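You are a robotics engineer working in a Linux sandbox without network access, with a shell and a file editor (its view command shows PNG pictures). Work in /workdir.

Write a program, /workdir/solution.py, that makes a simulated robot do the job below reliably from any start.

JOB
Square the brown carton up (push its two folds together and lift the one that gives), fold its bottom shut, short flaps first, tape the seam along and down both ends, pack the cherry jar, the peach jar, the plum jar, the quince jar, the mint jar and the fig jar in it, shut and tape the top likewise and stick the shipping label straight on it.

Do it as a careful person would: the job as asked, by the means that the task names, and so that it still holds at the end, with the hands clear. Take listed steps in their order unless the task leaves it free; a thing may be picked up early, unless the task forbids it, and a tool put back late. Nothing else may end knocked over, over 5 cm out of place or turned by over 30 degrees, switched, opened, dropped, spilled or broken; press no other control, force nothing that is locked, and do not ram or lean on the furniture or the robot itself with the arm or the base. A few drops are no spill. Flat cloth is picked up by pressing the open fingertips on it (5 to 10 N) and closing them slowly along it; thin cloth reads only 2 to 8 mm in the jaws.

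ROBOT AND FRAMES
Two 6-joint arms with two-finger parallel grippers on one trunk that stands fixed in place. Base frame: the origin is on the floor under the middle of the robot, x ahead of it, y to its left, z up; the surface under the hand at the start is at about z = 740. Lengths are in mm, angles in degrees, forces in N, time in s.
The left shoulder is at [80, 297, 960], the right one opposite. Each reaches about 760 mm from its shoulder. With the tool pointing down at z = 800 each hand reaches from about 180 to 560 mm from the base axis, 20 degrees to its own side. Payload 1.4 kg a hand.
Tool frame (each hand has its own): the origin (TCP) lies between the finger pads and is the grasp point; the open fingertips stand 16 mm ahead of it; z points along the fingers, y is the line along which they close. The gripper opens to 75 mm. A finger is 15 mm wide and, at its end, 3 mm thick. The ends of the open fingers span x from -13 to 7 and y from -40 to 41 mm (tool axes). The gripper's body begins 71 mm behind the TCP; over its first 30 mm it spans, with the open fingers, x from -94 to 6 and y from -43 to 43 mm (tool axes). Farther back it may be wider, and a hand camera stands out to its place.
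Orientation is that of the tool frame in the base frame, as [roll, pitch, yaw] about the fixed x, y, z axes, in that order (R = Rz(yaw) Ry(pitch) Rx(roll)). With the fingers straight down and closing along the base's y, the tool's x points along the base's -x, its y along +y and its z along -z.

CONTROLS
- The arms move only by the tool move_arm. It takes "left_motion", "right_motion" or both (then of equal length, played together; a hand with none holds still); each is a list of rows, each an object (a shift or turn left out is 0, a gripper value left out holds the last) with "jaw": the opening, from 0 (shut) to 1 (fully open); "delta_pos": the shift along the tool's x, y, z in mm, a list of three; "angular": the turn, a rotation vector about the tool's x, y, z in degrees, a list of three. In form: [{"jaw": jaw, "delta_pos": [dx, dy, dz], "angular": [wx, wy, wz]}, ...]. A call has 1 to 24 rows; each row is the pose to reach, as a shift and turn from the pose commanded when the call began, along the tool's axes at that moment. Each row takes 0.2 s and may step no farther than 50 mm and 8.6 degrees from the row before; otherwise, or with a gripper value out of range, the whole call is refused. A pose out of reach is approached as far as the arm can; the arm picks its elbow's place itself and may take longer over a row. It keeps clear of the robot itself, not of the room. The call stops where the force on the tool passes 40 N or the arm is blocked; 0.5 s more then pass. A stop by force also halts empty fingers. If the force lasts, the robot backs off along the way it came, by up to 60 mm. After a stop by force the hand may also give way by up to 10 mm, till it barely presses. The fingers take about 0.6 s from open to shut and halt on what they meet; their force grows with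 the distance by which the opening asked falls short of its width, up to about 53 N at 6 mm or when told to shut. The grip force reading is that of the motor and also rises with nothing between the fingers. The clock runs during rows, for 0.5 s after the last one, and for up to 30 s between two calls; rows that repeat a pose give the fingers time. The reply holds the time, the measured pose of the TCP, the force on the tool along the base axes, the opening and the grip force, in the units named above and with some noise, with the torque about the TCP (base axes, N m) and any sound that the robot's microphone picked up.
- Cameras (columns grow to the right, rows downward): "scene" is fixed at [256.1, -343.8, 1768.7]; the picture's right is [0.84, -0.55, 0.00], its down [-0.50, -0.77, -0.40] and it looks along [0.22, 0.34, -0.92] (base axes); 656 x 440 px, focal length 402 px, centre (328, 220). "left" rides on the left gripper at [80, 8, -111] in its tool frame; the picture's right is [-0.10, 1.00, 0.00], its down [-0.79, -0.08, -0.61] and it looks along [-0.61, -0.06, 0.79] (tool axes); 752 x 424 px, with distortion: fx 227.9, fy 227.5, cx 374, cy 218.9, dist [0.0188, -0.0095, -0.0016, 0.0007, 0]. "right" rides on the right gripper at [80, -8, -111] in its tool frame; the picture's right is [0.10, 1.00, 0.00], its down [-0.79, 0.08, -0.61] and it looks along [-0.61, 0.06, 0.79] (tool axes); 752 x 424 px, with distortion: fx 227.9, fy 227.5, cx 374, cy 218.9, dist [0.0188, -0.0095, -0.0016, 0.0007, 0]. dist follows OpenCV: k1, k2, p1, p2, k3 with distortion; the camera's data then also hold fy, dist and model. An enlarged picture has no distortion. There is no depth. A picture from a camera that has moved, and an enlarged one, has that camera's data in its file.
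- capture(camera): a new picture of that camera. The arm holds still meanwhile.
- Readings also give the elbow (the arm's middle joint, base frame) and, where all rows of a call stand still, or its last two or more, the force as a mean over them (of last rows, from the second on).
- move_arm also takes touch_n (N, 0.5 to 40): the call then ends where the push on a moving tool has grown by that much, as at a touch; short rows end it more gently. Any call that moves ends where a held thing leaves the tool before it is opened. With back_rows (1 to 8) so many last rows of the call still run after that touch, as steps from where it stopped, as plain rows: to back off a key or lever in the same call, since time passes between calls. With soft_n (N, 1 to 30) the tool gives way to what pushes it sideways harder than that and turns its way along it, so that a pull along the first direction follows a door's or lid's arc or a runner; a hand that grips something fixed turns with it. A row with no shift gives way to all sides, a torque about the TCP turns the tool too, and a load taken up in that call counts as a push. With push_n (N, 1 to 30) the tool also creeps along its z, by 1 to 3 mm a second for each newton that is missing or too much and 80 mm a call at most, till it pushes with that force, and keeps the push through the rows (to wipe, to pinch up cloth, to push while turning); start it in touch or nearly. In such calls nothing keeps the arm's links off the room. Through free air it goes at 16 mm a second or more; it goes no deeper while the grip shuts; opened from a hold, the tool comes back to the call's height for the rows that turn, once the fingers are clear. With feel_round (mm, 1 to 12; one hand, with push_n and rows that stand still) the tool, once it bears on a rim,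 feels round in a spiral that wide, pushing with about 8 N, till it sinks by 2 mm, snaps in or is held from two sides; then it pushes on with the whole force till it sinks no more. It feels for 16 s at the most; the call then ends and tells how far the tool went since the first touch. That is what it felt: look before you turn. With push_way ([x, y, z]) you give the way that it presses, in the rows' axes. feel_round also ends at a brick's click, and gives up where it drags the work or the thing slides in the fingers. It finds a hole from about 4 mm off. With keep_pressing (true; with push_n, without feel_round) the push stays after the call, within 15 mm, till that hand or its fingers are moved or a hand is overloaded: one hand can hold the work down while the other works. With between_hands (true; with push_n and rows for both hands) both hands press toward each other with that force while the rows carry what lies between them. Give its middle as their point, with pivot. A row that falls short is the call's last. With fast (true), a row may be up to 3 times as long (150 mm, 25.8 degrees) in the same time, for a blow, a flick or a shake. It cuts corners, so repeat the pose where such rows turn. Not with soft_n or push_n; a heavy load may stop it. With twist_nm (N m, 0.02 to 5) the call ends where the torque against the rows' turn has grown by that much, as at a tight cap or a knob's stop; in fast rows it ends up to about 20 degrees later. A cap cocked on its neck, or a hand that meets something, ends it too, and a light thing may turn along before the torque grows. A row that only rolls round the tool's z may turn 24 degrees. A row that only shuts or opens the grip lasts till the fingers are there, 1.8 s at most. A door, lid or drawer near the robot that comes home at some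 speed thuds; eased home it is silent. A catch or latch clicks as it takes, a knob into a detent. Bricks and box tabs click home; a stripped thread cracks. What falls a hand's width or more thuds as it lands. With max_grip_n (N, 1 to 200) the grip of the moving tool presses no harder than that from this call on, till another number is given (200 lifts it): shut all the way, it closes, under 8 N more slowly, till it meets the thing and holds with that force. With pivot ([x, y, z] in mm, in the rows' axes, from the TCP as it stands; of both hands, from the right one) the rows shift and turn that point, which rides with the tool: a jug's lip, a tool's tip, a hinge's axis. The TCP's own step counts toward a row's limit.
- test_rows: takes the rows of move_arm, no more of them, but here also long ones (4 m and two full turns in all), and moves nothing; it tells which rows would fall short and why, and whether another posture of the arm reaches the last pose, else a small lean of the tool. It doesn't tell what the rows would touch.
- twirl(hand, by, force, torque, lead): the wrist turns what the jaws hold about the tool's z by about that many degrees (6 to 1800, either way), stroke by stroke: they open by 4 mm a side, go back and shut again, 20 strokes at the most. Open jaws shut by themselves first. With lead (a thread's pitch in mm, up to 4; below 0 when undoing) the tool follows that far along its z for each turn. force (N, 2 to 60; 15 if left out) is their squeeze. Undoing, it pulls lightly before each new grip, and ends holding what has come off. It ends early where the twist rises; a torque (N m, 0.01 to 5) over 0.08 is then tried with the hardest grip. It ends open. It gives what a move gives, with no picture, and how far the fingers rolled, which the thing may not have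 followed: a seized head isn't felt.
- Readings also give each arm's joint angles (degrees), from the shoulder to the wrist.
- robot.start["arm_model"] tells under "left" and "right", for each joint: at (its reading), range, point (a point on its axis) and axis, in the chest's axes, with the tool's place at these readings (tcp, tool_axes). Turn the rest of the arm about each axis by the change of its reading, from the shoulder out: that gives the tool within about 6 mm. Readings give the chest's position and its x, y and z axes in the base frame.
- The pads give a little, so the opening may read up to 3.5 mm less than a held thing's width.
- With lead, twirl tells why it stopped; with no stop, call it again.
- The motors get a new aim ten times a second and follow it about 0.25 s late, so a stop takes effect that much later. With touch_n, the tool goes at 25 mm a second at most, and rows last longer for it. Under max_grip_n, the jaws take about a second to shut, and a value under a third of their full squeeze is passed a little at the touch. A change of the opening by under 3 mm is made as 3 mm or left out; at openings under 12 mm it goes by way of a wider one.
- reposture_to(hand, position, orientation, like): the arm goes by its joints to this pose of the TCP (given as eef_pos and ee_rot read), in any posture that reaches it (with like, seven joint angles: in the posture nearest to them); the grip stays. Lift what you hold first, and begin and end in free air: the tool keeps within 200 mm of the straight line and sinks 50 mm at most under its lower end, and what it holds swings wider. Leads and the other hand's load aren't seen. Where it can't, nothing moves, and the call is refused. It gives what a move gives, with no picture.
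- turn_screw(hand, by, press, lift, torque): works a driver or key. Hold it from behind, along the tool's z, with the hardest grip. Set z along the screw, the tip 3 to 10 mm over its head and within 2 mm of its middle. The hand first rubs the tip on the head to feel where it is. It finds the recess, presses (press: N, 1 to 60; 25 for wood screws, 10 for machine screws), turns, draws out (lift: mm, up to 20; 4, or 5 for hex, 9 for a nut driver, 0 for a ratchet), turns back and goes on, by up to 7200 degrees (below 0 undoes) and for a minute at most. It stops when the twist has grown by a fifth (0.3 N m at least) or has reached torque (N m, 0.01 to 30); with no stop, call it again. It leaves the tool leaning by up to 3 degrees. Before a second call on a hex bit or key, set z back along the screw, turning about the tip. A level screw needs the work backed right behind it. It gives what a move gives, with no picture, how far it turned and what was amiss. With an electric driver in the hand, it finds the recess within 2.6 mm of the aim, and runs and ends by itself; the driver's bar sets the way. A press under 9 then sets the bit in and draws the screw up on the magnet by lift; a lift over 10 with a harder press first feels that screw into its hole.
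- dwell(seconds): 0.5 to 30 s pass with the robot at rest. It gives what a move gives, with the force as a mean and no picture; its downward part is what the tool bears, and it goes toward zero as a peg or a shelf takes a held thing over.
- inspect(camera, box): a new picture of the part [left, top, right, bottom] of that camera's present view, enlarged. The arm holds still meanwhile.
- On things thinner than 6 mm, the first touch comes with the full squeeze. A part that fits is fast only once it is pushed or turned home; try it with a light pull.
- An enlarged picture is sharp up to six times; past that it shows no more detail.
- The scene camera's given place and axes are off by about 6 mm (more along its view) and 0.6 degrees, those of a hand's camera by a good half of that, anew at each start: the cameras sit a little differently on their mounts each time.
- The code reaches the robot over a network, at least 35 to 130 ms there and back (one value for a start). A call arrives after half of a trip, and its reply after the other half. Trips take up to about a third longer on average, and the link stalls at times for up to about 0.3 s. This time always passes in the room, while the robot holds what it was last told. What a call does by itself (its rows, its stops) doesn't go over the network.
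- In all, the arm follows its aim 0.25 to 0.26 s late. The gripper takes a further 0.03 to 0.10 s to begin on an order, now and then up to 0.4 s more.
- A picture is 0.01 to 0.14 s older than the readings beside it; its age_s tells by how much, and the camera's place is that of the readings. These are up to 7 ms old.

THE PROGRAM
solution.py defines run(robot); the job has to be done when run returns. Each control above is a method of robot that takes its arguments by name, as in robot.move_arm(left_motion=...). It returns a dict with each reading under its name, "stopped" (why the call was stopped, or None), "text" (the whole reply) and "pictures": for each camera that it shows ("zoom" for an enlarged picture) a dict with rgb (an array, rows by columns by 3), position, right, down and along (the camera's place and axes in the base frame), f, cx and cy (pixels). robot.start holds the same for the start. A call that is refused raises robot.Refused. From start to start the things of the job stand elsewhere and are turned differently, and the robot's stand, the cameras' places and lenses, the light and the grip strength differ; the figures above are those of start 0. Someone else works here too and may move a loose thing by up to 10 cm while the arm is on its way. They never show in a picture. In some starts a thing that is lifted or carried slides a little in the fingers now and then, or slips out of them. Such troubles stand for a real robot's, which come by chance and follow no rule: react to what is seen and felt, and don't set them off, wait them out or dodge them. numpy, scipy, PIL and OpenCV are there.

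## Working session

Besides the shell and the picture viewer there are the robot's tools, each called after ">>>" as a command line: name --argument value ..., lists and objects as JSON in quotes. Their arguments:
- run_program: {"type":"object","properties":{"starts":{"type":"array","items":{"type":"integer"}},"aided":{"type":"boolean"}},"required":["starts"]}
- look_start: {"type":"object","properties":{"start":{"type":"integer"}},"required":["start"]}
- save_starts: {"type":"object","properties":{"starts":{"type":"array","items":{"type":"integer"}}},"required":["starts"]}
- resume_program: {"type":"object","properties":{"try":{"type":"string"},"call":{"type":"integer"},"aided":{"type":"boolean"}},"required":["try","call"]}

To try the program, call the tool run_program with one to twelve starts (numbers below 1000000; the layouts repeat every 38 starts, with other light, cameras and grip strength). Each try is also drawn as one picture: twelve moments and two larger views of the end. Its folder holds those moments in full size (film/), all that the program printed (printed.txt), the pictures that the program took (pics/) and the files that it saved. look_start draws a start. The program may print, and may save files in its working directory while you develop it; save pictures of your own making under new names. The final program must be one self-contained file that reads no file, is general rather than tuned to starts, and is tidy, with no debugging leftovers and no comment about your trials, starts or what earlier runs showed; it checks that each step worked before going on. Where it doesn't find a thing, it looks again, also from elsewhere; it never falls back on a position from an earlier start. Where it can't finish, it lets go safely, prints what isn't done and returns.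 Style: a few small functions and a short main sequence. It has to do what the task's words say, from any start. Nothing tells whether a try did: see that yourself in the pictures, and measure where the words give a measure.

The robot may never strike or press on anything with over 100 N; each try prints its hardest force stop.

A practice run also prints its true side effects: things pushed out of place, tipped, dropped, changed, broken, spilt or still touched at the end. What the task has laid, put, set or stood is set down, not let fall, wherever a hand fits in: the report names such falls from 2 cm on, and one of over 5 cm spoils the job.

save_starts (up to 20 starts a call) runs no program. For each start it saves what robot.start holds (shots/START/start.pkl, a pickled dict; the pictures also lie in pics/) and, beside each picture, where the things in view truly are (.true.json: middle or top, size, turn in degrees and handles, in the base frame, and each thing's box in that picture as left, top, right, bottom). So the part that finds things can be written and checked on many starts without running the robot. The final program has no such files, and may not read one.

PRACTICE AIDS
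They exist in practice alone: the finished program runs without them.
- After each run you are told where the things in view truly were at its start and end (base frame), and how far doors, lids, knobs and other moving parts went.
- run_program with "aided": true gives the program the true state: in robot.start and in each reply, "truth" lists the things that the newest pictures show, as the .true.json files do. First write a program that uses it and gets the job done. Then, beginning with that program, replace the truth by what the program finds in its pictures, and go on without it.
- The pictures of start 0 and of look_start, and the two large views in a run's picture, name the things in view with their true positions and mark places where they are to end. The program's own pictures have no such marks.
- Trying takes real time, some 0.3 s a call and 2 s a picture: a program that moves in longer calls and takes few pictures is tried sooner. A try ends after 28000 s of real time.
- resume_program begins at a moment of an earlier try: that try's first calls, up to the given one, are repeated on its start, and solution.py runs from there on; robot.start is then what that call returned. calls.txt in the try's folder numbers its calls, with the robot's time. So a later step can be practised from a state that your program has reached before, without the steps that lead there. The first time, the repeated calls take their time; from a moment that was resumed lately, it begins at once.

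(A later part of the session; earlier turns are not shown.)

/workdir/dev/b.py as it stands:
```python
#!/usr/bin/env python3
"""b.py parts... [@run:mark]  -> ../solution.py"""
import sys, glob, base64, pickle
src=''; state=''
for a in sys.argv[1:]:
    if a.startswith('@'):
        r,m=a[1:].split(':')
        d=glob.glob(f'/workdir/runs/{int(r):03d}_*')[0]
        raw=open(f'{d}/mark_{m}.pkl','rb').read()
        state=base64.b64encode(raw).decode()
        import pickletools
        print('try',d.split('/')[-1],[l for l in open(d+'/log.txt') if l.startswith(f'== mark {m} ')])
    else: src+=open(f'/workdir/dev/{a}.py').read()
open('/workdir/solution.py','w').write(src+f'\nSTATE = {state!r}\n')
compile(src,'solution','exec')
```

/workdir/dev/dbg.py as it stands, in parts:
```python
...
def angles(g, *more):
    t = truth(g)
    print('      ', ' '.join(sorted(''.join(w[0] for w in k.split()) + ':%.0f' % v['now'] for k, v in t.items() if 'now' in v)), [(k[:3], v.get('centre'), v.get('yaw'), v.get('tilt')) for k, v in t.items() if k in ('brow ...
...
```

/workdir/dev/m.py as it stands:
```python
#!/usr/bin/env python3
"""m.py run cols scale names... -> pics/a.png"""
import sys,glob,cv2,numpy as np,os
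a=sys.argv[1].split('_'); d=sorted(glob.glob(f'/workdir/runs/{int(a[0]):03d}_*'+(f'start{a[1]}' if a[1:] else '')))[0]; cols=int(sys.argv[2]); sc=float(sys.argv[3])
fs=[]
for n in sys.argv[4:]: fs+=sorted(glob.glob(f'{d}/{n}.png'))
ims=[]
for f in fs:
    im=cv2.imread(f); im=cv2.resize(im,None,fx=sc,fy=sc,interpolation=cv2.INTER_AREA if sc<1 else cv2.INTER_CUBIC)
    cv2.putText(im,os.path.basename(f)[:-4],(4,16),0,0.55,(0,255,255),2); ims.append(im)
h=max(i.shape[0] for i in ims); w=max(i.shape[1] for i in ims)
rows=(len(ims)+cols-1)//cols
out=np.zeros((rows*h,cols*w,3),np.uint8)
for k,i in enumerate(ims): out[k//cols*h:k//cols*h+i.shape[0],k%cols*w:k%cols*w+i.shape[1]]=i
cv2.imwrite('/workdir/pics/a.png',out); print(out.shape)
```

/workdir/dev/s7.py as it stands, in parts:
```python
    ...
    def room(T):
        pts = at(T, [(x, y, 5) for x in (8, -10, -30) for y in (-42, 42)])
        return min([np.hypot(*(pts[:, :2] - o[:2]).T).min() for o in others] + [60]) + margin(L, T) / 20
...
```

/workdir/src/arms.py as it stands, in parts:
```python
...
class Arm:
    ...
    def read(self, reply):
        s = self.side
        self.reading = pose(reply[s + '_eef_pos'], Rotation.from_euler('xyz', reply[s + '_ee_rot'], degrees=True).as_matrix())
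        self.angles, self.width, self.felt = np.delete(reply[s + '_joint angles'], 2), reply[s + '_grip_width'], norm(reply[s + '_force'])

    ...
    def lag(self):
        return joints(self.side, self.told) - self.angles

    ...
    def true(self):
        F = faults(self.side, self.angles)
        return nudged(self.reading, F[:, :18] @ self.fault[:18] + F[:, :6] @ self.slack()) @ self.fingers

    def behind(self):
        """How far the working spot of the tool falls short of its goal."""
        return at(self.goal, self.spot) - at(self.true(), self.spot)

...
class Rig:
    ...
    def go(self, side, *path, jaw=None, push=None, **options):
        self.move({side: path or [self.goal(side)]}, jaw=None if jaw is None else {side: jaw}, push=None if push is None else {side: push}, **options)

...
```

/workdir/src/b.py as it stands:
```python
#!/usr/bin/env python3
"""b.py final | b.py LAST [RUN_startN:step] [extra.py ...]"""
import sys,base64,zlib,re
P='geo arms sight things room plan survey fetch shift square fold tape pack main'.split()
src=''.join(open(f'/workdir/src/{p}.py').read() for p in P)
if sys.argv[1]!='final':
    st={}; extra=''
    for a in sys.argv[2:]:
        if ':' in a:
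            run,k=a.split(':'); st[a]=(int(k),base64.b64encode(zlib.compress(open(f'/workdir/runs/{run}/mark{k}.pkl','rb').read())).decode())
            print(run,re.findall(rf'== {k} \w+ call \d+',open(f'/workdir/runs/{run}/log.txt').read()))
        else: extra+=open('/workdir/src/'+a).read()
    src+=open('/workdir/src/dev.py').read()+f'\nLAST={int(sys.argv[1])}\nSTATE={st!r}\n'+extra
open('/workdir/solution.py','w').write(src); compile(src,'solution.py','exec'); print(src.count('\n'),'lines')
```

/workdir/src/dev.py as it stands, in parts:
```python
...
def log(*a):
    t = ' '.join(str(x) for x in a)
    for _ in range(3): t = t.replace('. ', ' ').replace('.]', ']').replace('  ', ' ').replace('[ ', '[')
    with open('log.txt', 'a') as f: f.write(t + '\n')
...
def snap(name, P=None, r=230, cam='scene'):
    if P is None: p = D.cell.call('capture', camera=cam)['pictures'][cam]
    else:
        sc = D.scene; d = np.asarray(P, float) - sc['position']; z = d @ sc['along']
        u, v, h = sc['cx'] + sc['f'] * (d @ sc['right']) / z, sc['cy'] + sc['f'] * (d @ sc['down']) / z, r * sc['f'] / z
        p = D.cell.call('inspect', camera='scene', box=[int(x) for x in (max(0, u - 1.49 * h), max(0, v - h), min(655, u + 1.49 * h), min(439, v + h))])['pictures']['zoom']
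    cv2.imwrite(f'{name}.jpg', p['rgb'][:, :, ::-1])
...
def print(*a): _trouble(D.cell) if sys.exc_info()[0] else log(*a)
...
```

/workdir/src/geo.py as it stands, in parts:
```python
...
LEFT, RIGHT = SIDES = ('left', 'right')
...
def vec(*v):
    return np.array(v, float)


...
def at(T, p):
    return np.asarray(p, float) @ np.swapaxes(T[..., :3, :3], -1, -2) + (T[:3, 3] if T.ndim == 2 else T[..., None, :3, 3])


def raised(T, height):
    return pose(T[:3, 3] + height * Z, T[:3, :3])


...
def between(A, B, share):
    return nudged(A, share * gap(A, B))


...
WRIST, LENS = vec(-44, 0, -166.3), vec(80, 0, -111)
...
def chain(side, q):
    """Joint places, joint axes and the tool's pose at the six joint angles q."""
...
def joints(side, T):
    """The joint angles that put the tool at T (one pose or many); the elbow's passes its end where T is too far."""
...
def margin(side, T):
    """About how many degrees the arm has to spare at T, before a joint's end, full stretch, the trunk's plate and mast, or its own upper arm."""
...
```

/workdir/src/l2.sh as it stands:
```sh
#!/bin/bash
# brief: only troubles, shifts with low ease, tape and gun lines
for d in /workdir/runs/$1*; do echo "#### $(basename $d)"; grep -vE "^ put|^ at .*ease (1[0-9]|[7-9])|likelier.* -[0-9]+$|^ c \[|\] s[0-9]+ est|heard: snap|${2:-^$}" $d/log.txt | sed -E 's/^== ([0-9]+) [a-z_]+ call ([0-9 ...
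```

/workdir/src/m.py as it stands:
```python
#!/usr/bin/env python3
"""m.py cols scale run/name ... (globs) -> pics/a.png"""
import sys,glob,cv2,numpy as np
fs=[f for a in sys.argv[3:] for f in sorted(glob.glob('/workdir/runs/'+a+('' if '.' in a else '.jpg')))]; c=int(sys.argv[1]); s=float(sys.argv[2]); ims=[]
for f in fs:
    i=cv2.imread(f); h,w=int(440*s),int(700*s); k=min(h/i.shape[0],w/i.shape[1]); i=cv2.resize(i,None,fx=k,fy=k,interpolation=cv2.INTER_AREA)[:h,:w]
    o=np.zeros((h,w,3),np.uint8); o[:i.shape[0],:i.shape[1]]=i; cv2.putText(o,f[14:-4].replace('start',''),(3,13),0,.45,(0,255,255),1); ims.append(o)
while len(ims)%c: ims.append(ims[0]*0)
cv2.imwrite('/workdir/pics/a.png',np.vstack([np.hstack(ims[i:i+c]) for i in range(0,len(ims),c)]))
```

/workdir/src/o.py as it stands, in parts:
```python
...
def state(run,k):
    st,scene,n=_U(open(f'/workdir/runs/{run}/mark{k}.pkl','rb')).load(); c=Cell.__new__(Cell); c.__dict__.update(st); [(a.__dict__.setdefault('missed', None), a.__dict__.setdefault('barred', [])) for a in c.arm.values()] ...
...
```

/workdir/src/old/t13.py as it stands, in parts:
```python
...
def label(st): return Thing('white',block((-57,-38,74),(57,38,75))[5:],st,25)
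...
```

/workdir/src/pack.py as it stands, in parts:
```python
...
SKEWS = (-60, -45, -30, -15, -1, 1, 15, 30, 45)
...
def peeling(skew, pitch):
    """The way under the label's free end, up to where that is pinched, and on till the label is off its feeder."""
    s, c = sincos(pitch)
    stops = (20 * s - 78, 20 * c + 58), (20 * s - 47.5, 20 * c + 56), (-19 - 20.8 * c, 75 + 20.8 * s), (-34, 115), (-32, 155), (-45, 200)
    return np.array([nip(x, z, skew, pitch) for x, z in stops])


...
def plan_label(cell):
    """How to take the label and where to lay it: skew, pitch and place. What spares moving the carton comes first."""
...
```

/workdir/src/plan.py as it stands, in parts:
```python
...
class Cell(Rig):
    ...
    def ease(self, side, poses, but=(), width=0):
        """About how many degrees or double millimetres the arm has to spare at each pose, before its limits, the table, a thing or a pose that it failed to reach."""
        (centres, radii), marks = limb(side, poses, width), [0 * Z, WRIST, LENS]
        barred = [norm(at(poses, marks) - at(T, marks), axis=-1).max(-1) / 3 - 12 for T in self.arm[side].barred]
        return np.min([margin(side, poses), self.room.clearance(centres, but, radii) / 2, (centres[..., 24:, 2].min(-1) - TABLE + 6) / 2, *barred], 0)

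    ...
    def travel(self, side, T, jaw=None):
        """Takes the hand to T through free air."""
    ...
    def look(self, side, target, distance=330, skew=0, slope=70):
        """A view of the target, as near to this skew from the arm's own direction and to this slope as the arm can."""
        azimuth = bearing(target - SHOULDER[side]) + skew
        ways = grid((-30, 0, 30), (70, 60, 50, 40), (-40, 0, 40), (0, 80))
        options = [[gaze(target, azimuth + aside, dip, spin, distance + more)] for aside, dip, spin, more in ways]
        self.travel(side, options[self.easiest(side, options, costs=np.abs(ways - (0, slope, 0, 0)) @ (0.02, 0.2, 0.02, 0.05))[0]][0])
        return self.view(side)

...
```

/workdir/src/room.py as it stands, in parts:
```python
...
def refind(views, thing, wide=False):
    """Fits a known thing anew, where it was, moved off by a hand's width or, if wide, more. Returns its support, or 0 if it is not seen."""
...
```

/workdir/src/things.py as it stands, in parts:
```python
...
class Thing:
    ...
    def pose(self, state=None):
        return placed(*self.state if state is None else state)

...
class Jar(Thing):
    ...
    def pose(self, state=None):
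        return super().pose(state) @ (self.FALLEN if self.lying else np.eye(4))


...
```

```bash
cd /workdir/src; ./l2.sh 112 "^ tape |gun in hand|^ shift.*ease (1[0-9]|[6-9])|^ fold|^ touch|^ at |^ truth|^ \[[0-9]+\] \||rip, snap, rip" 170
```

```text
#### 112_start40
=0@0 =1@51 =2@129 =3@141 =4@243 =5@286 =6@326 =7@384  shift hug lr [365 19 -2] to [425 20 -2] ease 20
=8@441 =9@565 =10@630 =11@673 =12@731  label skew 1.7 1.0 (array([5., -27., 47]), {'size': [76.0, 114.0, 0.0], 'yaw': -130.0, 'tilt': 0, 'foot_top_z': [835.0, 835.0]}) -3
=13@764 =14@777 
#### 112_start41
=0@0 =1@51 =2@103 =3@115 =4@197 =5@240 =6@279 =7@337 =8@394 =9@511 =10@576 =11@620 =12@677  label skew 0.0 1.0 (array([-0., -33., 47]), {'size': [76.0, 114.0, 0.0], 'yaw'
=13@711 =14@724 
#### 112_start42
=0@0 =1@51 =2@120 =3@132 =4@199 =5@242 =6@281 =7@338 =8@367 =9@483 =10@548 =11@591 =12@649  label skew 0.7 1.0 (array([-3., -38., 47]), {'size': [76.0, 114.0, 0.0], 'yaw'
=13@682 =14@695 
#### 112_start43
=0@0 =1@51 =2@116 =3@127 =4@195 =5@238 =6@278 =7@336 =8@393 =9@511 =10@576 =11@619 =12@679  label skew 0.5 1.0 (array([0., -36., 47]), {'size': [76.0, 114.0, 0.0], 'yaw':
=13@713 =14@725 
#### 112_start44
=0@0 =1@51 =2@90 =3@105 =4@222  shift carry l [369 -41 -47] to [370 -40 -92] ease 20
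=5@265 =6@304 =7@354  shift hug lr [368 20 -4] to [425 20 -2] ease 20
=8@413 TROUBLE 1 the jar is not in the fingers take:1212 < pack_jar:2001 < pack_jars:2019
 [433] tr1 est [394 71 -26 92 0 0 0 0] sup [0.92, 0.89, 0.87] true [383 77 788] az -26 up 1.00 lw:88 rw:88
=9@547 =10@612 =11@655 =12@707  label skew 0.3 1.0 (array([-16., -42., 47]), {'size': [76.0, 114.0, 0.0], 'yaw': 54.0, 'tilt': 0, 'foot_top_z': [835.0, 835.0]}) -37.0
=13@739 =14@753 
#### 112_start46
=0@0 =1@51 =2@118 =3@130  [140] STOP stopped in row 4 (right hand): the force on the tool passed its limit at 43 N (the re []
TROUBLE 1 stopped in row 4 (right hand): the force on the to check:340 < drag:1430 < bring:1532 < hook_flap:1646 < square_up:1734
 [143] tr1 est [336 -37 -24 178 0 0 0 0] sup [0.86, 0.9] bw:178 lw:2 rw:2
=4@238 =5@281 =6@320 =7@380 =8@424 =9@540 =10@605 =11@648 =12@703  label skew 0.4 1.0 (array([-6., -41., 47]), {'size': [76.0, 114.0, 0.0], 'yaw': 53.0, 'tilt': 0, 'foot_
=13@736 =14@750 
#### 112_start47
=0@0 =1@51 =2@116 =3@128 =4@195 =5@238 =6@277 =7@335 =8@394 =9@509 =10@574 =11@617 =12@675  label skew 1.9 1.0 (array([2., -36., 47]), {'size': [76.0, 114.0, 0.0], 'yaw':
=13@706 =14@719 
#### 112_start48
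=0@0 =1@51 =2@118 =3@130 =4@211 =5@254 =6@293 =7@349  [400] heard: thud
=8@406 =9@522 =10@587 =11@630 =12@686  label skew 0.4 1.0 (array([-6., -35., 47]), {'size': [76.0, 114.0, 0.0], 'yaw': 51.0, 'tilt': 0, 'foot_top_z': [835.0, 836.0]}) -38
=13@718 =14@733 
#### 112_start49
=0@0 =1@51 =2@90 =3@102 =4@182 =5@225 =6@264 =7@321 =8@378 =9@493 =10@558 =11@601 =12@658  label skew 1.0 1.0 (array([1., -39., 47]), {'size': [76.0, 114.0, 0.0], 'yaw': 
=13@691 =14@704 
#### 112_start50
=0@0 =1@51 =2@90 =3@101 =4@184 =5@227 =6@266 =7@326 TROUBLE 1 the carton was moved confirm:1161 < hug:1456 < tip_over:1569 < turn_over:1577
 [344] tr1 est [477 -37 -15 89 89 90 90 90] sup [0.81, 0.84, 0.74] true [491 -38 861] az -17 up -1.00 bw:92 rbf:91 rw:88
=8@396 =9@520 =10@585 =11@627 TROUBLE 2 the carton was moved confirm:1161 < press_seam:1914 < tape_seam:1963
 [641] tr2 est [469 -1 -34 95 54 87 53 89] sup [0.88, 0.78, 0.96] true [483 -2 787] az -33 up 1.00 btf:53 bw:92 ftf:53 ltf:89 lw:88 rtf:89
=12@717  [721] STOP stopped in row 4 (right hand): the force on the tool passed its limit at 40 N (the re []
TROUBLE 3 stopped in row 4 (right hand): the force on the to check:340 < peel_label:2069 < stick_label:2100
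TROUBLE 4 stopped in row 2 (right hand): the force on the to check:340 < peel_label:2071 < stick_label:2100
TROUBLE 5 the label is not on its feeder peel_label:2066 < stick_label:2100
TROUBLE 6 the label is not on its feeder peel_label:2066 < stick_label:2100
TROUBLE 7 the label is not on its feeder peel_label:2066 < stick_label:2100
FAILED AssertionError() 
```

```bash
cd /workdir/src; sed -n '/^# The label/,$p;' pack.py | head -5; sed -n '/def label_grip\|^LABEL\|def peel\|^PEEL/,$p' pack.py; tail -22 /workdir/runs/112_start50/log.txt | cut -c1-260; grep -E "right_(eef|ee_|force|joint|ft|elbow)|stopped" /workdir/runs/112_start50/stops.txt; ./m.py 2 0.9 112_start50/v3_3 112_start50/v4_3 112_start50/v5_3 '112_start50/film/11*.png'
```

```text
LABEL_PLACES = [placed(0, y, yaw, TOP) for y in (-38, 38) for yaw in (0, 180)]


def nip(x, z, skew, pitch=30):
    """The fingertips here, to hold the label's end by its faces. They point along x, turned by skew and down by pitch, with their broad backs trailing."""
    return held((x, 0, z), rot(Y, pitch) @ rot(Z, skew) @ frame(X, -np.sign(skew) * Y))


def peeling(skew, pitch):
    """The way under the label's free end, up to where that is pinched, and on till the label is off its feeder."""
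    s, c = sincos(pitch)
    stops = (20 * s - 78, 20 * c + 58), (20 * s - 47.5, 20 * c + 56), (-19 - 20.8 * c, 75 + 20.8 * s), (-34, 115), (-32, 155), (-45, 200)
    return np.array([nip(x, z, skew, pitch) for x, z in stops])


def laying(skew):
    """The way that lays the drooping label down from its far end on, and then leaves it."""
    return np.array([nip(x, z, skew) for x, z in ((0, 90), (-6, 68), (-22, 45), (-31, 28), (-39, 6), (-41, 12), (-53, 18), (-76, 26), (-78, 70))])


def dab(place, x, height=0):
    return touching(place[:3, 3] + (x, 0, height), rot(X, 20) @ rot(Y, -25) @ DOWN)


def label_needs(place, skew):
    return [*place @ laying(skew)[::2], dab(place, 38), dab(place, -38)]


def plan_label(cell):
    """How to take the label and where to lay it: skew, pitch and place. What spares moving the carton comes first."""
    label, carton, plans = cell.room.label, cell.room.carton, []
    for skew in SKEWS:
        steep, taking = cell.easiest(RIGHT, [label.pose() @ peeling(skew, pitch) for pitch in (30, 45)], [label], 40, vec(0, 2), 8)
        k, giving = cell.easiest(RIGHT, level(carton) @ np.array([label_needs(place, skew) for place in LABEL_PLACES]), [carton], 0, np.arange(4) / 2, 8)
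        plans.append((merit(min(taking, max(giving, giving / 50 - 3)), 8) - steep - abs(abs(skew) - 30) / 30, skew, 30 + 15 * steep, LABEL_PLACES[k]))
    return max(plans, key=lambda plan: plan[0])[1:]


def peel_label(cell, skew, pitch):
    label = cell.room.label
    if not refind([cell.look(RIGHT, at(label.pose(), (0, 0, 75)), 260)], label):
        raise Trouble('the label is not on its feeder')
    way = label.pose() @ peeling(skew, pitch)
    cell.travel(RIGHT, way[0], jaw=40)
    cell.go(RIGHT, way[1], step=8)
    cell.go(RIGHT, way[2], step=4)
    cell.grip(RIGHT, 0)
    cell.go(RIGHT, way[3], step=5)
    cell.go(RIGHT, *way[4:], step=10)


def lay_label(cell, F, skew, place):
    way = F @ place @ laying(skew)
    cell.go(RIGHT, *sweep(RIGHT, cell.goal(RIGHT), raised(way[0], 30)), way[0])
    cell.go(RIGHT, *way[1:5], step=4)
    cell.go(RIGHT, way[5], jaw=12, hold=2)
    cell.go(RIGHT, *way[6:8], step=4)
    cell.go(RIGHT, way[8], step=15)
    cell.travel(RIGHT, F @ dab(place, 38, 40), jaw=0)
    for x in (38, 0, -38):
        cell.press({RIGHT: [F @ dab(place, x, 20), F @ dab(place, x)]}, {RIGHT: -10 * Z})
        cell.lift(20, RIGHT)


def label_skew(cell, views):
    """By how much the label is askew on the carton's top, or None if the views do not show it there."""
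    yaw = cell.room.carton.state[2]
    label = StuckLabel(cell.room.carton.state[:3])
    return abs(wrapped(label.state[2] - yaw, 90)) if refind(views, label) else None


def stick_label(cell):
    cell.room.kept = cell.room.gun_home.solids()
    skew, pitch, place = plan_label(cell)
    F = bring(cell, [(RIGHT, T) for T in label_needs(place, skew)], enough=2)
    peel_label(cell, skew, pitch)
    lay_label(cell, F, skew, place)
    askew = label_skew(cell, see_carton(cell))
    if askew is None or askew > 12:
        raise Trouble('the label does not lie straight on the carton')
 [738] STOP stopped in row 2 (right hand): the force on the tool passed its limit at 58 N (the re []
TROUBLE 4 stopped in row 2 (right hand): the force on the to check:340 < peel_label:2071 < stick_label:2100
 [740] | l [281 230 1070] off [-0 -0 -0] P[-0 0 0] w0.0 | r [353 -431 843] off [-0 -0 -0] P[-1 0 0] w0.1
 [741] tr4 est [473 -5 -35 94 90 90 90 90] sup [1.0, 0.89, 1.0] true [483 -2 787] az -32 up 1.00 btf:90 bw:93 ftf:90 ltf:90 lw:87
 at [474 -6 -35] ease 17
TROUBLE 5 the label is not on its feeder peel_label:2066 < stick_label:2100
 [751] | l [279 232 1068] off [-0 4 -0] P[1 -1 -0] w0.0 | r [382 -443 943] off [2 -4 -0] P[0 -0 1] w0.1
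 [752] tr5 est [474 -6 -35 93 90 90 90 90] sup [1.0, 0.88, 0.0] true [483 -2 787] az -32 up 1.00 btf:90 bw:93 ftf:90 ltf:90 lw:87
 truth {'cherry': [570.0, -6.0, 778.0], 'peach': [526.0, -77.0, 778.0], 'plum': [468.0, -40.0, 774.0], 'quince': [506.0, 24.0, 774.0], 'mint': [410.0, -1.0, 778.0], 'fig': [451.0, 66.0, 778.0], 'label': [388.0, -437.0, 891.0], 'feeder': [413.0, -445.0, 777.0],
 at [471 -8 -35] ease 16
TROUBLE 6 the label is not on its feeder peel_label:2066 < stick_label:2100
 [762] | l [279 229 1067] off [0 0 -1] P[1 0 0] w0.0 | r [383 -441 944] off [3 -2 -0] P[0 -1 -0] w0.1
 [763] tr6 est [471 -8 -35 94 90 90 90 90] sup [0.0, 0.89, 0.0] true [483 -2 787] az -32 up 1.00 btf:90 bw:93 ftf:90 ltf:90 lw:87
 truth {'cherry': [570.0, -6.0, 778.0], 'peach': [526.0, -77.0, 778.0], 'plum': [468.0, -40.0, 774.0], 'quince': [506.0, 24.0, 774.0], 'mint': [410.0, -1.0, 778.0], 'fig': [451.0, 66.0, 778.0], 'label': [388.0, -436.0, 892.0], 'feeder': [413.0, -445.0, 777.0],
 at [472 -7 -35] ease 16
TROUBLE 7 the label is not on its feeder peel_label:2066 < stick_label:2100
 [773] | l [280 231 1068] off [0 2 -0] P[0 1 1] w0.0 | r [382 -442 942] off [2 -3 -2] P[0 -1 4] w0.1
 [774] tr7 est [472 -7 -35 94 90 90 90 90] sup [0.0, 0.85, 0.0] true [483 -2 787] az -32 up 1.00 btf:90 bw:93 ftf:90 ltf:90 lw:87
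 truth {'cherry': [570.0, -6.0, 778.0], 'peach': [526.0, -77.0, 778.0], 'plum': [468.0, -40.0, 774.0], 'quince': [506.0, 24.0, 774.0], 'mint': [410.0, -1.0, 778.0], 'fig': [451.0, 66.0, 778.0], 'label': [388.0, -436.0, 890.0], 'feeder': [413.0, -445.0, 777.0],
FAILED AssertionError() 
 [774] | l [280 231 1068] off [0 2 -0] P[0 1 1] w0.0 | r [382 -442 942] off [2 -3 -2] P[0 -1 4] w0.1
 [775] fail est [472 -7 -35 94 90 90 90 90] sup [0.0, 0.85, 0.0] true [483 -2 787] az -32 up 1.00 btf:90 bw:93 ftf:90 ltf:90 lw:87
right_eef_pos: [333.7, -428.9, 824.9]
right_ee_rot: [-131.4, 10.8, -97.1]
right_force: [3.9, -0.9, -3.7]
right_ft_torque: [-0.02, -0.04, 0.0]
right_joint angles: [-30.8, 0.6, 0.0, 169.0, -33.9, 65.4, -98.7]
right_elbow: [79.1, -311.9, 1224.0]
stopped in row 4 (right hand): the force on the tool passed its limit at 40 N (the readings are from after the stop); the commanded pose is now the measured one
right_eef_pos: [349.7, -434.4, 854.9]
right_ee_rot: [-129.6, 9.2, -96.7]
right_force: [7.1, -0.5, -2.1]
right_ft_torque: [-0.04, 0.03, -0.19]
right_joint angles: [-29.4, -6.8, 0.0, 164.9, -24.9, 66.9, -98.3]
right_elbow: [50.1, -294.9, 1222.1]
stopped in row 2 (right hand): the force on the tool passed its limit at 58 N (the readings are from after the stop); the commanded pose is now the measured one
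```

View /workdir/pics/a.png

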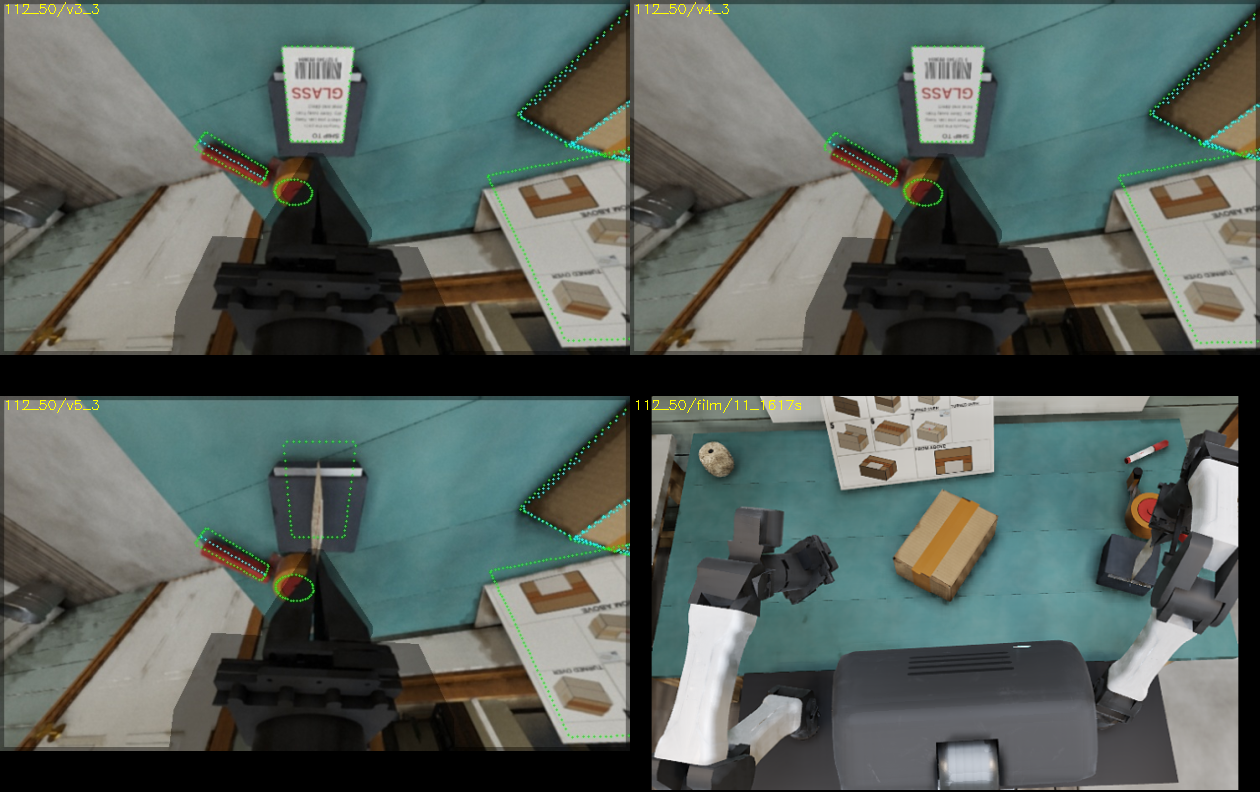

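```bash
cd /workdir/src; cat > /tmp/t8.py <<'E'
exec(open('o.py').read())
for run in ('112_start50','096_start12'):
    c=state(run,12); r=c.room; a=c.arm[RIGHT]; print(run, r.label.state, a.fault[:15])
    t=open(f'/workdir/runs/{run}/stops.txt').read()
    for p,e in zip(re.findall(r'right_eef_pos: (.*)',t),re.findall(r'right_ee_rot: (.*)',t)):
        T=pose(eval(p),Rotation.from_euler('xyz',eval(e),degrees=True).as_matrix()); q=joints(RIGHT,T)
        a.reading=a.told=T; a.angles=q
        for U in (T,a.true()): print(margin(RIGHT,U).round(1), at(U,[(-21,0,-75),WRIST,LENS+(5,0,-16),(-94,-43,-71),(-94,43,-71)]).round().tolist(), chain(RIGHT,joints(RIGHT,U))[0][3].round())
    s,p,_=plan_label(c); print(s,p, margin(RIGHT,r.label.pose()@peeling(s,p)))
    for s in SKEWS:
        for p in (30,45,55): print(s,p,c.ease(RIGHT,r.label.pose()@peeling(s,p),[r.label],40).round(), margin(RIGHT,r.label.pose()@peeling(s,p)).round())
E
python3 -c "exec(open('/tmp/t8.py').read())"; grep -n "SKEWS =" -B3 pack.py
```

```text
112_start50 [ 379.2 -437.6  -18.9] [ 0.3 -0.7  0.2  1.8  1.3  0.1  0.   0.1  0.3  0.6  2.7 -0.5  1.6 -0.2 -0.1]
6.0 [[279.0, -411.0, 878.0], [213.0, -391.0, 941.0], [227.0, -516.0, 891.0], [319.0, -349.0, 920.0], [264.0, -330.0, 857.0]] [ 168. -365.  994.]
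6.1 [[275.0, -408.0, 876.0], [212.0, -388.0, 943.0], [222.0, -513.0, 892.0], [317.0, -347.0, 918.0], [260.0, -327.0, 857.0]] [ 168. -363.  997.]
10.1 [[294.0, -415.0, 905.0], [226.0, -393.0, 967.0], [241.0, -519.0, 921.0], [332.0, -352.0, 947.0], [279.0, -335.0, 882.0]] [ 178. -367. 1017.]
10.2 [[289.0, -412.0, 903.0], [224.0, -390.0, 967.0], [236.0, -516.0, 920.0], [330.0, -350.0, 943.0], [274.0, -332.0, 880.0]] [ 178. -365. 1020.]
15 45 [ 1.6  7.8  9.5 11.  15.2 20. ]
-60 30 [-61. -45. -45. -43. -42. -49.] [-61. -45. -45. -43. -42. -49.]
-60 45 [-42. -32. -32. -33. -32. -36.] [-42. -32. -32. -33. -32. -36.]
-60 55 [-32. -25. -25. -26. -26. -28.] [-32. -25. -25. -26. -26. -28.]
-45 30 [-5.  3.  3.  4.  4.  2.] [-5.  3.  3.  4.  4.  2.]
-45 45 [-3.  3.  3.  2.  3.  1.] [-3.  3.  3.  2.  3.  1.]
-45 55 [-0.  4.  4.  3.  4.  2.] [-0.  4.  4.  3.  4.  2.]
-30 30 [-9. -9. -5. -1.  4. 10.] [-9. -9. -5. -1.  4. 10.]
-30 45 [ 3.  8. 10. 13. 19. 20.] [ 3.  8. 10. 13. 19. 20.]
-30 55 [13. 17. 21. 21. 21. 20.] [13. 17. 21. 21. 21. 20.]
-15 30 [-26.  -9.  -5.  -3.   2.   9.] [-26.  -9.  -5.  -3.   2.   9.]
-15 45 [ 0.  7.  8. 11. 18. 24.] [ 0.  7.  8. 11. 18. 24.]
-15 55 [11. 17. 19. 20. 24. 31.] [11. 17. 19. 20. 24. 31.]
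-1 30 [-12.  -9.  -5.  -1.   4.  11.] [-12.  -9.  -5.  -1.   4.  11.]
-1 45 [-1.  8.  8.  8. 16. 27.] [-1.  8.  8.  8. 16. 27.]
-1 55 [ 7. 16. 17. 16. 22. 31.] [ 7. 16. 17. 16. 22. 31.]
1 30 [-22.  -9.  -5.  -2.   3.   9.] [-22.  -9.  -5.  -2.   3.   9.]
1 45 [ 1.  7.  9. 12. 13. 24.] [ 1.  7.  9. 12. 13. 24.]
1 55 [10. 16. 19. 18. 19. 31.] [10. 16. 19. 18. 19. 31.]
15 30 [-11.  -8.  -4.  -2.   3.  10.] [-11.  -8.  -4.  -2.   3.  10.]
15 45 [ 2.  8.  9. 11. 15. 20.] [ 2.  8.  9. 11. 15. 20.]
15 55 [10. 18. 20. 19. 20. 20.] [10. 18. 20. 19. 20. 20.]
30 30 [-12.  -5.  -2.  -2.   3.   5.] [-12.  -5.  -2.  -2.   3.   5.]
30 45 [-2.  5.  5.  5.  5.  3.] [-2.  5.  5.  5.  5.  3.]
30 55 [2. 6. 6. 6. 6. 4.] [2. 6. 6. 6. 6. 4.]
45 30 [-42. -26. -26. -25. -24. -30.] [-42. -26. -26. -25. -24. -30.]
45 45 [-29. -20. -20. -20. -20. -23.] [-29. -20. -20. -20. -20. -23.]
45 55 [-22. -15. -15. -16. -16. -18.] [-22. -15. -15. -16. -16. -18.]
096_start12 [ 379.3 -435.8  -18.8] [ 0.2 -0.7  0.1  1.7  1.5  0.2  0.   0.2  0.3  0.4  2.4  0.   1.9 -0.  -0.2]
4.9 [[274.0, -407.0, 881.0], [207.0, -388.0, 944.0], [222.0, -512.0, 895.0], [313.0, -345.0, 923.0], [258.0, -327.0, 860.0]] [ 163. -361.  997.]
4.7 [[269.0, -405.0, 879.0], [205.0, -385.0, 945.0], [216.0, -509.0, 895.0], [311.0, -344.0, 920.0], [253.0, -324.0, 859.0]] [ 162. -359. 1000.]
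6.7 [[282.0, -410.0, 881.0], [216.0, -390.0, 945.0], [230.0, -515.0, 896.0], [321.0, -348.0, 923.0], [266.0, -330.0, 860.0]] [ 171. -364.  997.]
6.5 [[277.0, -408.0, 879.0], [213.0, -387.0, 946.0], [224.0, -512.0, 896.0], [319.0, -346.0, 920.0], [262.0, -327.0, 859.0]] [ 170. -362. 1000.]
15 45 [ 1.6  7.6  9.3 11.  15.3 20.2]
-60 30 [-62. -46. -46. -45. -44. -50.] [-62. -46. -46. -45. -44. -50.]
-60 45 [-42. -33. -33. -33. -33. -36.] [-42. -33. -33. -33. -33. -36.]
-60 55 [-33. -26. -26. -27. -26. -29.] [-33. -26. -26. -27. -26. -29.]
-45 30 [-6.  3.  3.  3.  4.  1.] [-6.  3.  3.  3.  4.  1.]
-45 45 [-3.  2.  2.  2.  2.  0.] [-3.  2.  2.  2.  2.  0.]
-45 55 [-1.  3.  3.  3.  3.  2.] [-1.  3.  3.  3.  3.  2.]
-30 30 [-9. -9. -4. -1.  4. 10.] [-9. -9. -4. -1.  4. 10.]
-30 45 [ 3.  8. 10. 13. 19. 20.] [ 3.  8. 10. 13. 19. 20.]
-30 55 [13. 17. 21. 21. 21. 20.] [13. 17. 21. 21. 21. 20.]
-15 30 [-26.  -9.  -5.  -3.   2.   9.] [-26.  -9.  -5.  -3.   2.   9.]
-15 45 [ 0.  6.  8. 11. 18. 24.] [ 0.  6.  8. 11. 18. 24.]
-15 55 [10. 17. 19. 20. 24. 31.] [10. 17. 19. 20. 24. 31.]
-1 30 [-12.  -9.  -5.  -1.   4.  11.] [-12.  -9.  -5.  -1.   4.  11.]
-1 45 [-1.  8.  8.  8. 16. 26.] [-1.  8.  8.  8. 16. 26.]
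-1 55 [ 7. 16. 17. 16. 22. 31.] [ 7. 16. 17. 16. 22. 31.]
1 30 [-22.  -9.  -5.  -2.   3.   9.] [-22.  -9.  -5.  -2.   3.   9.]
1 45 [ 1.  7.  9. 11. 13. 24.] [ 1.  7.  9. 11. 13. 24.]
1 55 [10. 16. 19. 18. 19. 31.] [10. 16. 19. 18. 19. 31.]
15 30 [-12.  -8.  -4.  -2.   3.  10.] [-12.  -8.  -4.  -2.   3.  10.]
15 45 [ 2.  8.  9. 11. 15. 20.] [ 2.  8.  9. 11. 15. 20.]
15 55 [10. 18. 20. 19. 20. 20.] [10. 18. 20. 19. 20. 20.]
30 30 [-12.  -5.  -2.  -1.   3.   5.] [-12.  -5.  -2.  -1.   3.   5.]
30 45 [-2.  5.  5.  5.  5.  4.] [-2.  5.  5.  5.  5.  4.]
30 55 [2. 6. 6. 6. 6. 5.] [2. 6. 6. 6. 6. 5.]
45 30 [-42. -26. -26. -25. -24. -29.] [-42. -26. -26. -25. -24. -29.]
45 45 [-28. -20. -20. -20. -19. -23.] [-28. -20. -20. -20. -19. -23.]
45 55 [-22. -15. -15. -16. -15. -18.] [-22. -15. -15. -16. -15. -18.]
48-
49-# ---------------------------------------------------------------- labelling
50-
51:SKEWS = (-60, -45, -30, -15, -1, 1, 15, 30, 45)
```

```bash
cd /workdir/src; cat > /tmp/t9.py <<'E'
exec(open('o.py').read())
c=state('112_start50',12); r=c.room
for s in (-45,-38,-30,-15,15,25,30):
    for p in (45,50): print(s,p,joints(RIGHT,r.label.pose()@peeling(s,p))[:3].round().astype(int).tolist())
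runs={}
for f in sorted(glob.glob('/workdir/runs/*/mark12.pkl')):
    run=f.split('/')[3]
    if int(run[:3])>=96 and glob.glob(f'/workdir/runs/{run}/mark0.pkl'): runs[int(run[9:])%38]=run
for k,run in sorted(runs.items()):
    c=state(run,12); s,p,_=plan_label(c); q=joints(RIGHT,c.room.label.pose()@peeling(s,p))
    if q[:,2].max()>150: print(run,c.room.label.state.round(),s,p,q[:3,2].round())
print(sorted(runs))
E
python3 -c "exec(open('/tmp/t9.py').read())"; cat > y3.py <<'E'

TRIES=1
def stick_label(cell):
    label = cell.room.label; A = cell.arm[RIGHT]
    refind([cell.look(RIGHT, at(label.pose(), (0, 0, 75)), 260)], label)
    for skew, pitch in ((15, 45), (-30, 45), (-30, 52), (-42, 48)):
        way = label.pose() @ peeling(skew, pitch); log('TRY', skew, pitch)
        try:
            cell.travel(RIGHT, way[0], jaw=40)
            for k in (.25, .5, .75, 1, 1):
                cell.go(RIGHT, between(way[0], way[1], k), step=3)
                log(k, A.angles.round(), 'lag', A.lag().round(1), 'F', np.round(D.now['right_force']), 'off', A.behind().round())
            snap(f'a{skew}_{pitch}', vec(230, -380, 920), 170)
        except Trouble as t: log('T', str(t)[:90], A.angles)
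        cell.go(RIGHT, way[0], raised(way[0], 80), step=5)
E
./b.py 12 112_start50:12 y3.py
```

```text
-45 45 [[4, 6, 162, -9, 148, 121], [1, 12, 157, -14, 146, 115], [1, 6, 156, -6, 147, 115]]
-45 50 [[3, 6, 158, -1, 146, 120], [0, 11, 153, -5, 145, 115], [0, 5, 151, 3, 145, 115]]
-38 45 [[-1, 1, 168, -20, 139, 109], [-4, 7, 162, -24, 138, 106], [-4, 0, 161, -15, 138, 106]]
-38 50 [[-3, 0, 163, -10, 137, 108], [-5, 6, 158, -13, 136, 105], [-5, 0, 156, -5, 136, 105]]
-30 45 [[-9, -4, 172, -29, 127, 98], [-11, 4, 166, -31, 126, 97], [-11, -4, 165, -22, 126, 97]]
-30 50 [[-10, -6, 167, -17, 125, 98], [-11, 2, 161, -20, 125, 97], [-11, -5, 159, -10, 125, 97]]
-15 45 [[-27, -7, 175, -34, 99, 84], [-26, 1, 168, -36, 100, 85], [-26, -7, 167, -25, 100, 85]]
-15 50 [[-27, -9, 170, -22, 100, 84], [-25, -1, 163, -24, 101, 85], [-25, -8, 161, -14, 101, 85]]
15 45 [[-31, -8, 173, -27, 67, -99], [-29, 1, 167, -30, 68, -97], [-29, -7, 166, -21, 68, -97]]
15 50 [[-30, -9, 168, -16, 68, -99], [-28, -1, 162, -19, 69, -97], [-28, -8, 160, -10, 69, -98]]
25 45 [[-42, -4, 169, -18, 50, -111], [-38, 3, 163, -22, 52, -107], [-38, -4, 162, -14, 52, -107]]
25 50 [[-40, -5, 164, -8, 53, -110], [-37, 2, 158, -12, 54, -107], [-37, -4, 156, -3, 54, -107]]
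30 45 [[-46, -1, 165, -11, 44, -118], [-42, 5, 160, -16, 46, -113], [-42, -1, 159, -8, 46, -113]]
30 50 [[-44, -2, 161, -3, 46, -117], [-41, 5, 155, -7, 48, -113], [-41, -1, 154, 1, 48, -113]]
109_start0 [ 531. -451.    0.] -45 30 [152. 144. 145.]
109_start1 [ 535. -356.  -22.] 30 30 [157. 150. 150.]
112_start41 [ 472. -476.   20.] -45 45 [155. 150. 150.]
112_start43 [ 519. -458.    9.] -45 30 [155. 148. 149.]
108_start7 [ 527. -469.   17.] -45 30 [150. 145. 145.]
112_start49 [ 394. -473.   -5.] -60 45 [168. 161. 161.]
112_start50 [ 379. -438.  -19.] 15 45 [173. 167. 166.]
096_start17 [ 488. -391.   33.] -60 45 [161. 156. 156.]
108_start19 [ 348. -541.   23.] -45 45 [158. 158. 158.]
108_start20 [ 379. -470.  -19.] -45 45 [166. 160. 159.]
099_start21 [ 515. -370.  -26.] 30 30 [161. 154. 154.]
108_start22 [ 418. -488.    0.] -60 45 [165. 158. 159.]
099_start23 [ 508. -451.  -32.] 30 30 [158. 151. 151.]
099_start24 [ 451. -442.   18.] -45 45 [164. 158. 158.]
109_start25 [ 482. -497.    4.] -45 45 [153. 146. 146.]
109_start29 [ 516. -389.    0.] -45 30 [156. 149. 149.]
108_start36 [ 467. -391.   34.] -60 45 [165. 161. 161.]
109_start37 [ 505. -381.   -0.] -45 30 [158. 151. 151.]
[0, 1, 2, 3, 4, 5, 6, 7, 8, 9, 10, 11, 12, 13, 15, 17, 19, 20, 21, 22, 23, 24, 25, 27, 28, 29, 30, 33, 34, 36, 37]
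112_start50 ['== 12 stick_label call 717']
2309 lines
```

>>> resume_program --try "112_start50" --call 717

```text
start 50: the program ran to its end; ended at 1610 s after 40 calls; force stops 0; side effects: none; picture: runs/113_start50/film.png
truly, at the start (base frame, mm): cherry jar middle [492.0, 340.0, 770.0], turned 35.0 degrees; brown carton inside top [359.0, 161.0, 818.0], turned -117.0 degrees; peach jar middle [247.0, 313.0, 770.0], turned 61.0 degrees; plum jar middle [250.0, 207.0, 770.0], turned -72.0 degrees; quince jar middle [406.0, 483.0, 770.0], turned 177.0 degrees; mint jar middle [540.0, 485.0, 770.0], turned -125.0 degrees; fig jar middle [352.0, 370.0, 770.0], turned 63.0 degrees; shipping label middle [389.0, -437.0, 815.0], turned -109.0 degrees; brown carton back bottom flap middle [252.0, 47.0, 751.0], turned to 0.0 degrees (shut 90.0, open 0.0); brown carton back wall middle [327.0, 9.0, 751.0], turned to 178.0 degrees (shut 90.0, open 0.0); brown carton back top flap middle [401.0, -29.0, 751.0], turned to 0.0 degrees (shut 90.0, open 0.0); brown carton front bottom flap middle [320.0, 181.0, 742.0], turned to 0.0 degrees (shut 90.0, open 0.0); brown carton left bottom flap middle [339.0, 210.0, 748.0], turned to 0.0 degrees (shut 90.0, open 0.0); brown carton left wall middle [410.0, 174.0, 748.0], turned to 2.0 degrees (shut 90.0, open 0.0); brown carton front top flap middle [469.0, 105.0, 742.0], turned to 0.0 degrees (shut 90.0, open 0.0); brown carton left top flap middle [482.0, 138.0, 748.0], turned to 0.0 degrees (shut 90.0, open 0.0)
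truly, at the end (base frame, mm): brown carton middle [523.0, 63.0, 787.0], turned -34.0 degrees; cherry jar middle [570.0, -6.0, 778.0], turned -98.0 degrees; brown carton inside top [480.0, -1.0, 748.0], turned -34.0 degrees; peach jar middle [526.0, -77.0, 778.0], turned -59.0 degrees; plum jar middle [468.0, -40.0, 774.0], turned -36.0 degrees; quince jar middle [506.0, 24.0, 774.0], turned -36.0 degrees; mint jar middle [410.0, -1.0, 778.0], turned -31.0 degrees; fig jar middle [451.0, 66.0, 778.0], turned -75.0 degrees; shipping label middle [389.0, -437.0, 815.0], turned -109.0 degrees; label feeder middle [413.0, -445.0, 777.0], turned -109.0 degrees; red tape gun middle [534.0, -558.0, 769.0], turned 38.0 degrees; brown carton left top flap middle [422.0, 39.0, 829.0], turned to 90.0 degrees (shut 90.0, open 0.0); brown carton left wall middle [390.0, 59.0, 787.0], turned to 87.4 degrees (shut 90.0, open 0.0); brown carton back wall middle [443.0, -69.0, 787.0], turned to 92.6 degrees (shut 90.0, open 0.0); brown carton front top flap middle [502.0, 31.0, 833.0], turned to 90.3 degrees (shut 90.0, open 0.0); brown carton back top flap middle [464.0, -37.0, 833.0], turned to 90.1 degrees (shut 90.0, open 0.0)
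truly, parts that move: brown carton back bottom flap turns from 90 (shut) to 0 (open) degrees: 0 at the start, -39.6 to 90.4 on the way, 90 at the end; brown carton back wall turns from 90 (shut) to 0 (open) degrees: 178 at the start, 45 to 178 on the way, 92.6 at the end; brown carton back top flap turns from 90 (shut) to 0 (open) degrees: 0 at the start, -8.2 to 90.3 on the way, 90.1 at the end; brown carton front bottom flap turns from 90 (shut) to 0 (open) degrees: 0 at the start, -0.6 to 90.4 on the way, 90 at the end; brown carton left bottom flap turns from 90 (shut) to 0 (open) degrees: 0 at the start, 0 to 150.9 on the way, 89.7 at the end; brown carton left wall turns from 90 (shut) to 0 (open) degrees: 2 at the start, 2 to 135 on the way, 87.4 at the end; brown carton front top flap turns from 90 (shut) to 0 (open) degrees: 0 at the start, -0.8 to 90.3 on the way, 90.3 at the end; brown carton left top flap turns from 90 (shut) to 0 (open) degrees: 0 at the start, -1.2 to 105 on the way, 90 at the end
```

```bash
cd /workdir/src; cat ../runs/113*/log.txt | cut -c1-200; ./m.py 2 0.9 '113_start50/a*'
```

```text
== 12 stick_label call 717 t 0
TRY 15 45
0.25 [-32 -4 172 -32 65 -100] lag [-0.1 0.5 -0.1 -0.6 0.4 0.6] F [-1 -1 -4] off [-2 -1 -2]
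0.5 [-32 -1 170 -33 65 -99] lag [0.3 -0.2 -0.2 -0.4 0.8 0.4] F [-4 1 3] off [1 1 1]
0.75 [-31 1 169 -34 66 -98] lag [0.1 -0.2 -0.2 -0.3 0.5 0.4] F [-4 1 4] off [0 1 1]
1 [-30 2 167 -34 66 -98] lag [0.1 -0.1 -0 -0.4 0.6 0.4] F [-5 1 4] off [-0 2 1]
1 [-30 2 167 -34 66 -98] lag [-0 -0.1 -0 -0.4 0.5 0.2] F [-2 -1 1] off [-1 1 0]
TRY -30 45
0.25 [-12 -1 171 -34 125 97] lag [-0.1 0.1 -0.1 -0.9 -0.6 -0.6] F [-4 2 4] off [1 3 -1]
0.5 [-12 1 169 -35 123 95] lag [0.2 0.2 -0.2 -0.6 -0.5 -0.3] F [-4 3 3] off [1 3 -0]
0.75 [-12 3 167 -35 123 95] lag [-0.2 0.2 0.2 -0.7 -0.8 -0.4] F [-3 2 3] off [-3 -0 -2]
1 [-12 4 166 -35 123 95] lag [-0.3 0.1 0.1 -0.8 -0.7 -0.7] F [-4 2 4] off [-2 -1 -1]
1 [-12 4 166 -35 123 95] lag [-0.3 0.1 0.1 -0.8 -0.7 -0.7] F [-3 2 3] off [-2 -1 -1]
TRY -30 52
0.25 [-12 -3 164 -18 122 96] lag [-0.2 0.3 -0.3 -0.6 -0.4 -0.8] F [-4 2 4] off [-1 -2 0]
0.5 [-13 -1 162 -19 122 95] lag [-0.1 -0.1 -0.1 -0.1 -0.4 -0.5] F [-4 3 2] off [-3 -1 1]
0.75 [-13 1 161 -20 122 95] lag [-0 -0 -0.2 0 -0.5 -0.5] F [-5 2 3] off [-3 -1 -0]
1 [-13 2 159 -20 122 95] lag [-0.3 0.2 -0.2 -0.2 -0.7 -0.7] F [-4 1 3] off [-3 -1 -2]
1 [-13 2 159 -20 122 95] lag [-0.3 0.2 -0.2 -0.2 -0.7 -0.7] F [-4 1 2] off [-3 -1 -2]
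TRY -42 48
0.25 [-1 5 161 -15 142 110] lag [-0.1 -0.2 -0.1 -0.5 -0.8 -0.6] F [-3 2 3] off [1 2 -1]
0.5 [-2 7 160 -16 140 110] lag [-0.4 -0.1 -0.3 -0.2 -1 -0.6] F [-3 1 4] off [-0 -1 1]
0.75 [-2 8 159 -17 140 108] lag [-0.2 -0.1 -0.1 -0.1 -0.8 -0.4] F [-4 1 3] off [-2 -1 0]
1 [-3 10 157 -18 140 108] lag [-0.3 0.2 0 -0.6 -0.8 -0.7] F [-4 1 3] off [-2 -1 -1]
1 [-3 10 157 -18 140 108] lag [-0.3 0.2 0 -0.6 -0.8 -0.7] F [-4 1 3] off [-2 -1 -1]
 [757] s12 est [475 -5 -34 93 90 90 90 90] sup [1.0] 
== 13 end call 757 t 1610 mem 144320 cpu 10
```

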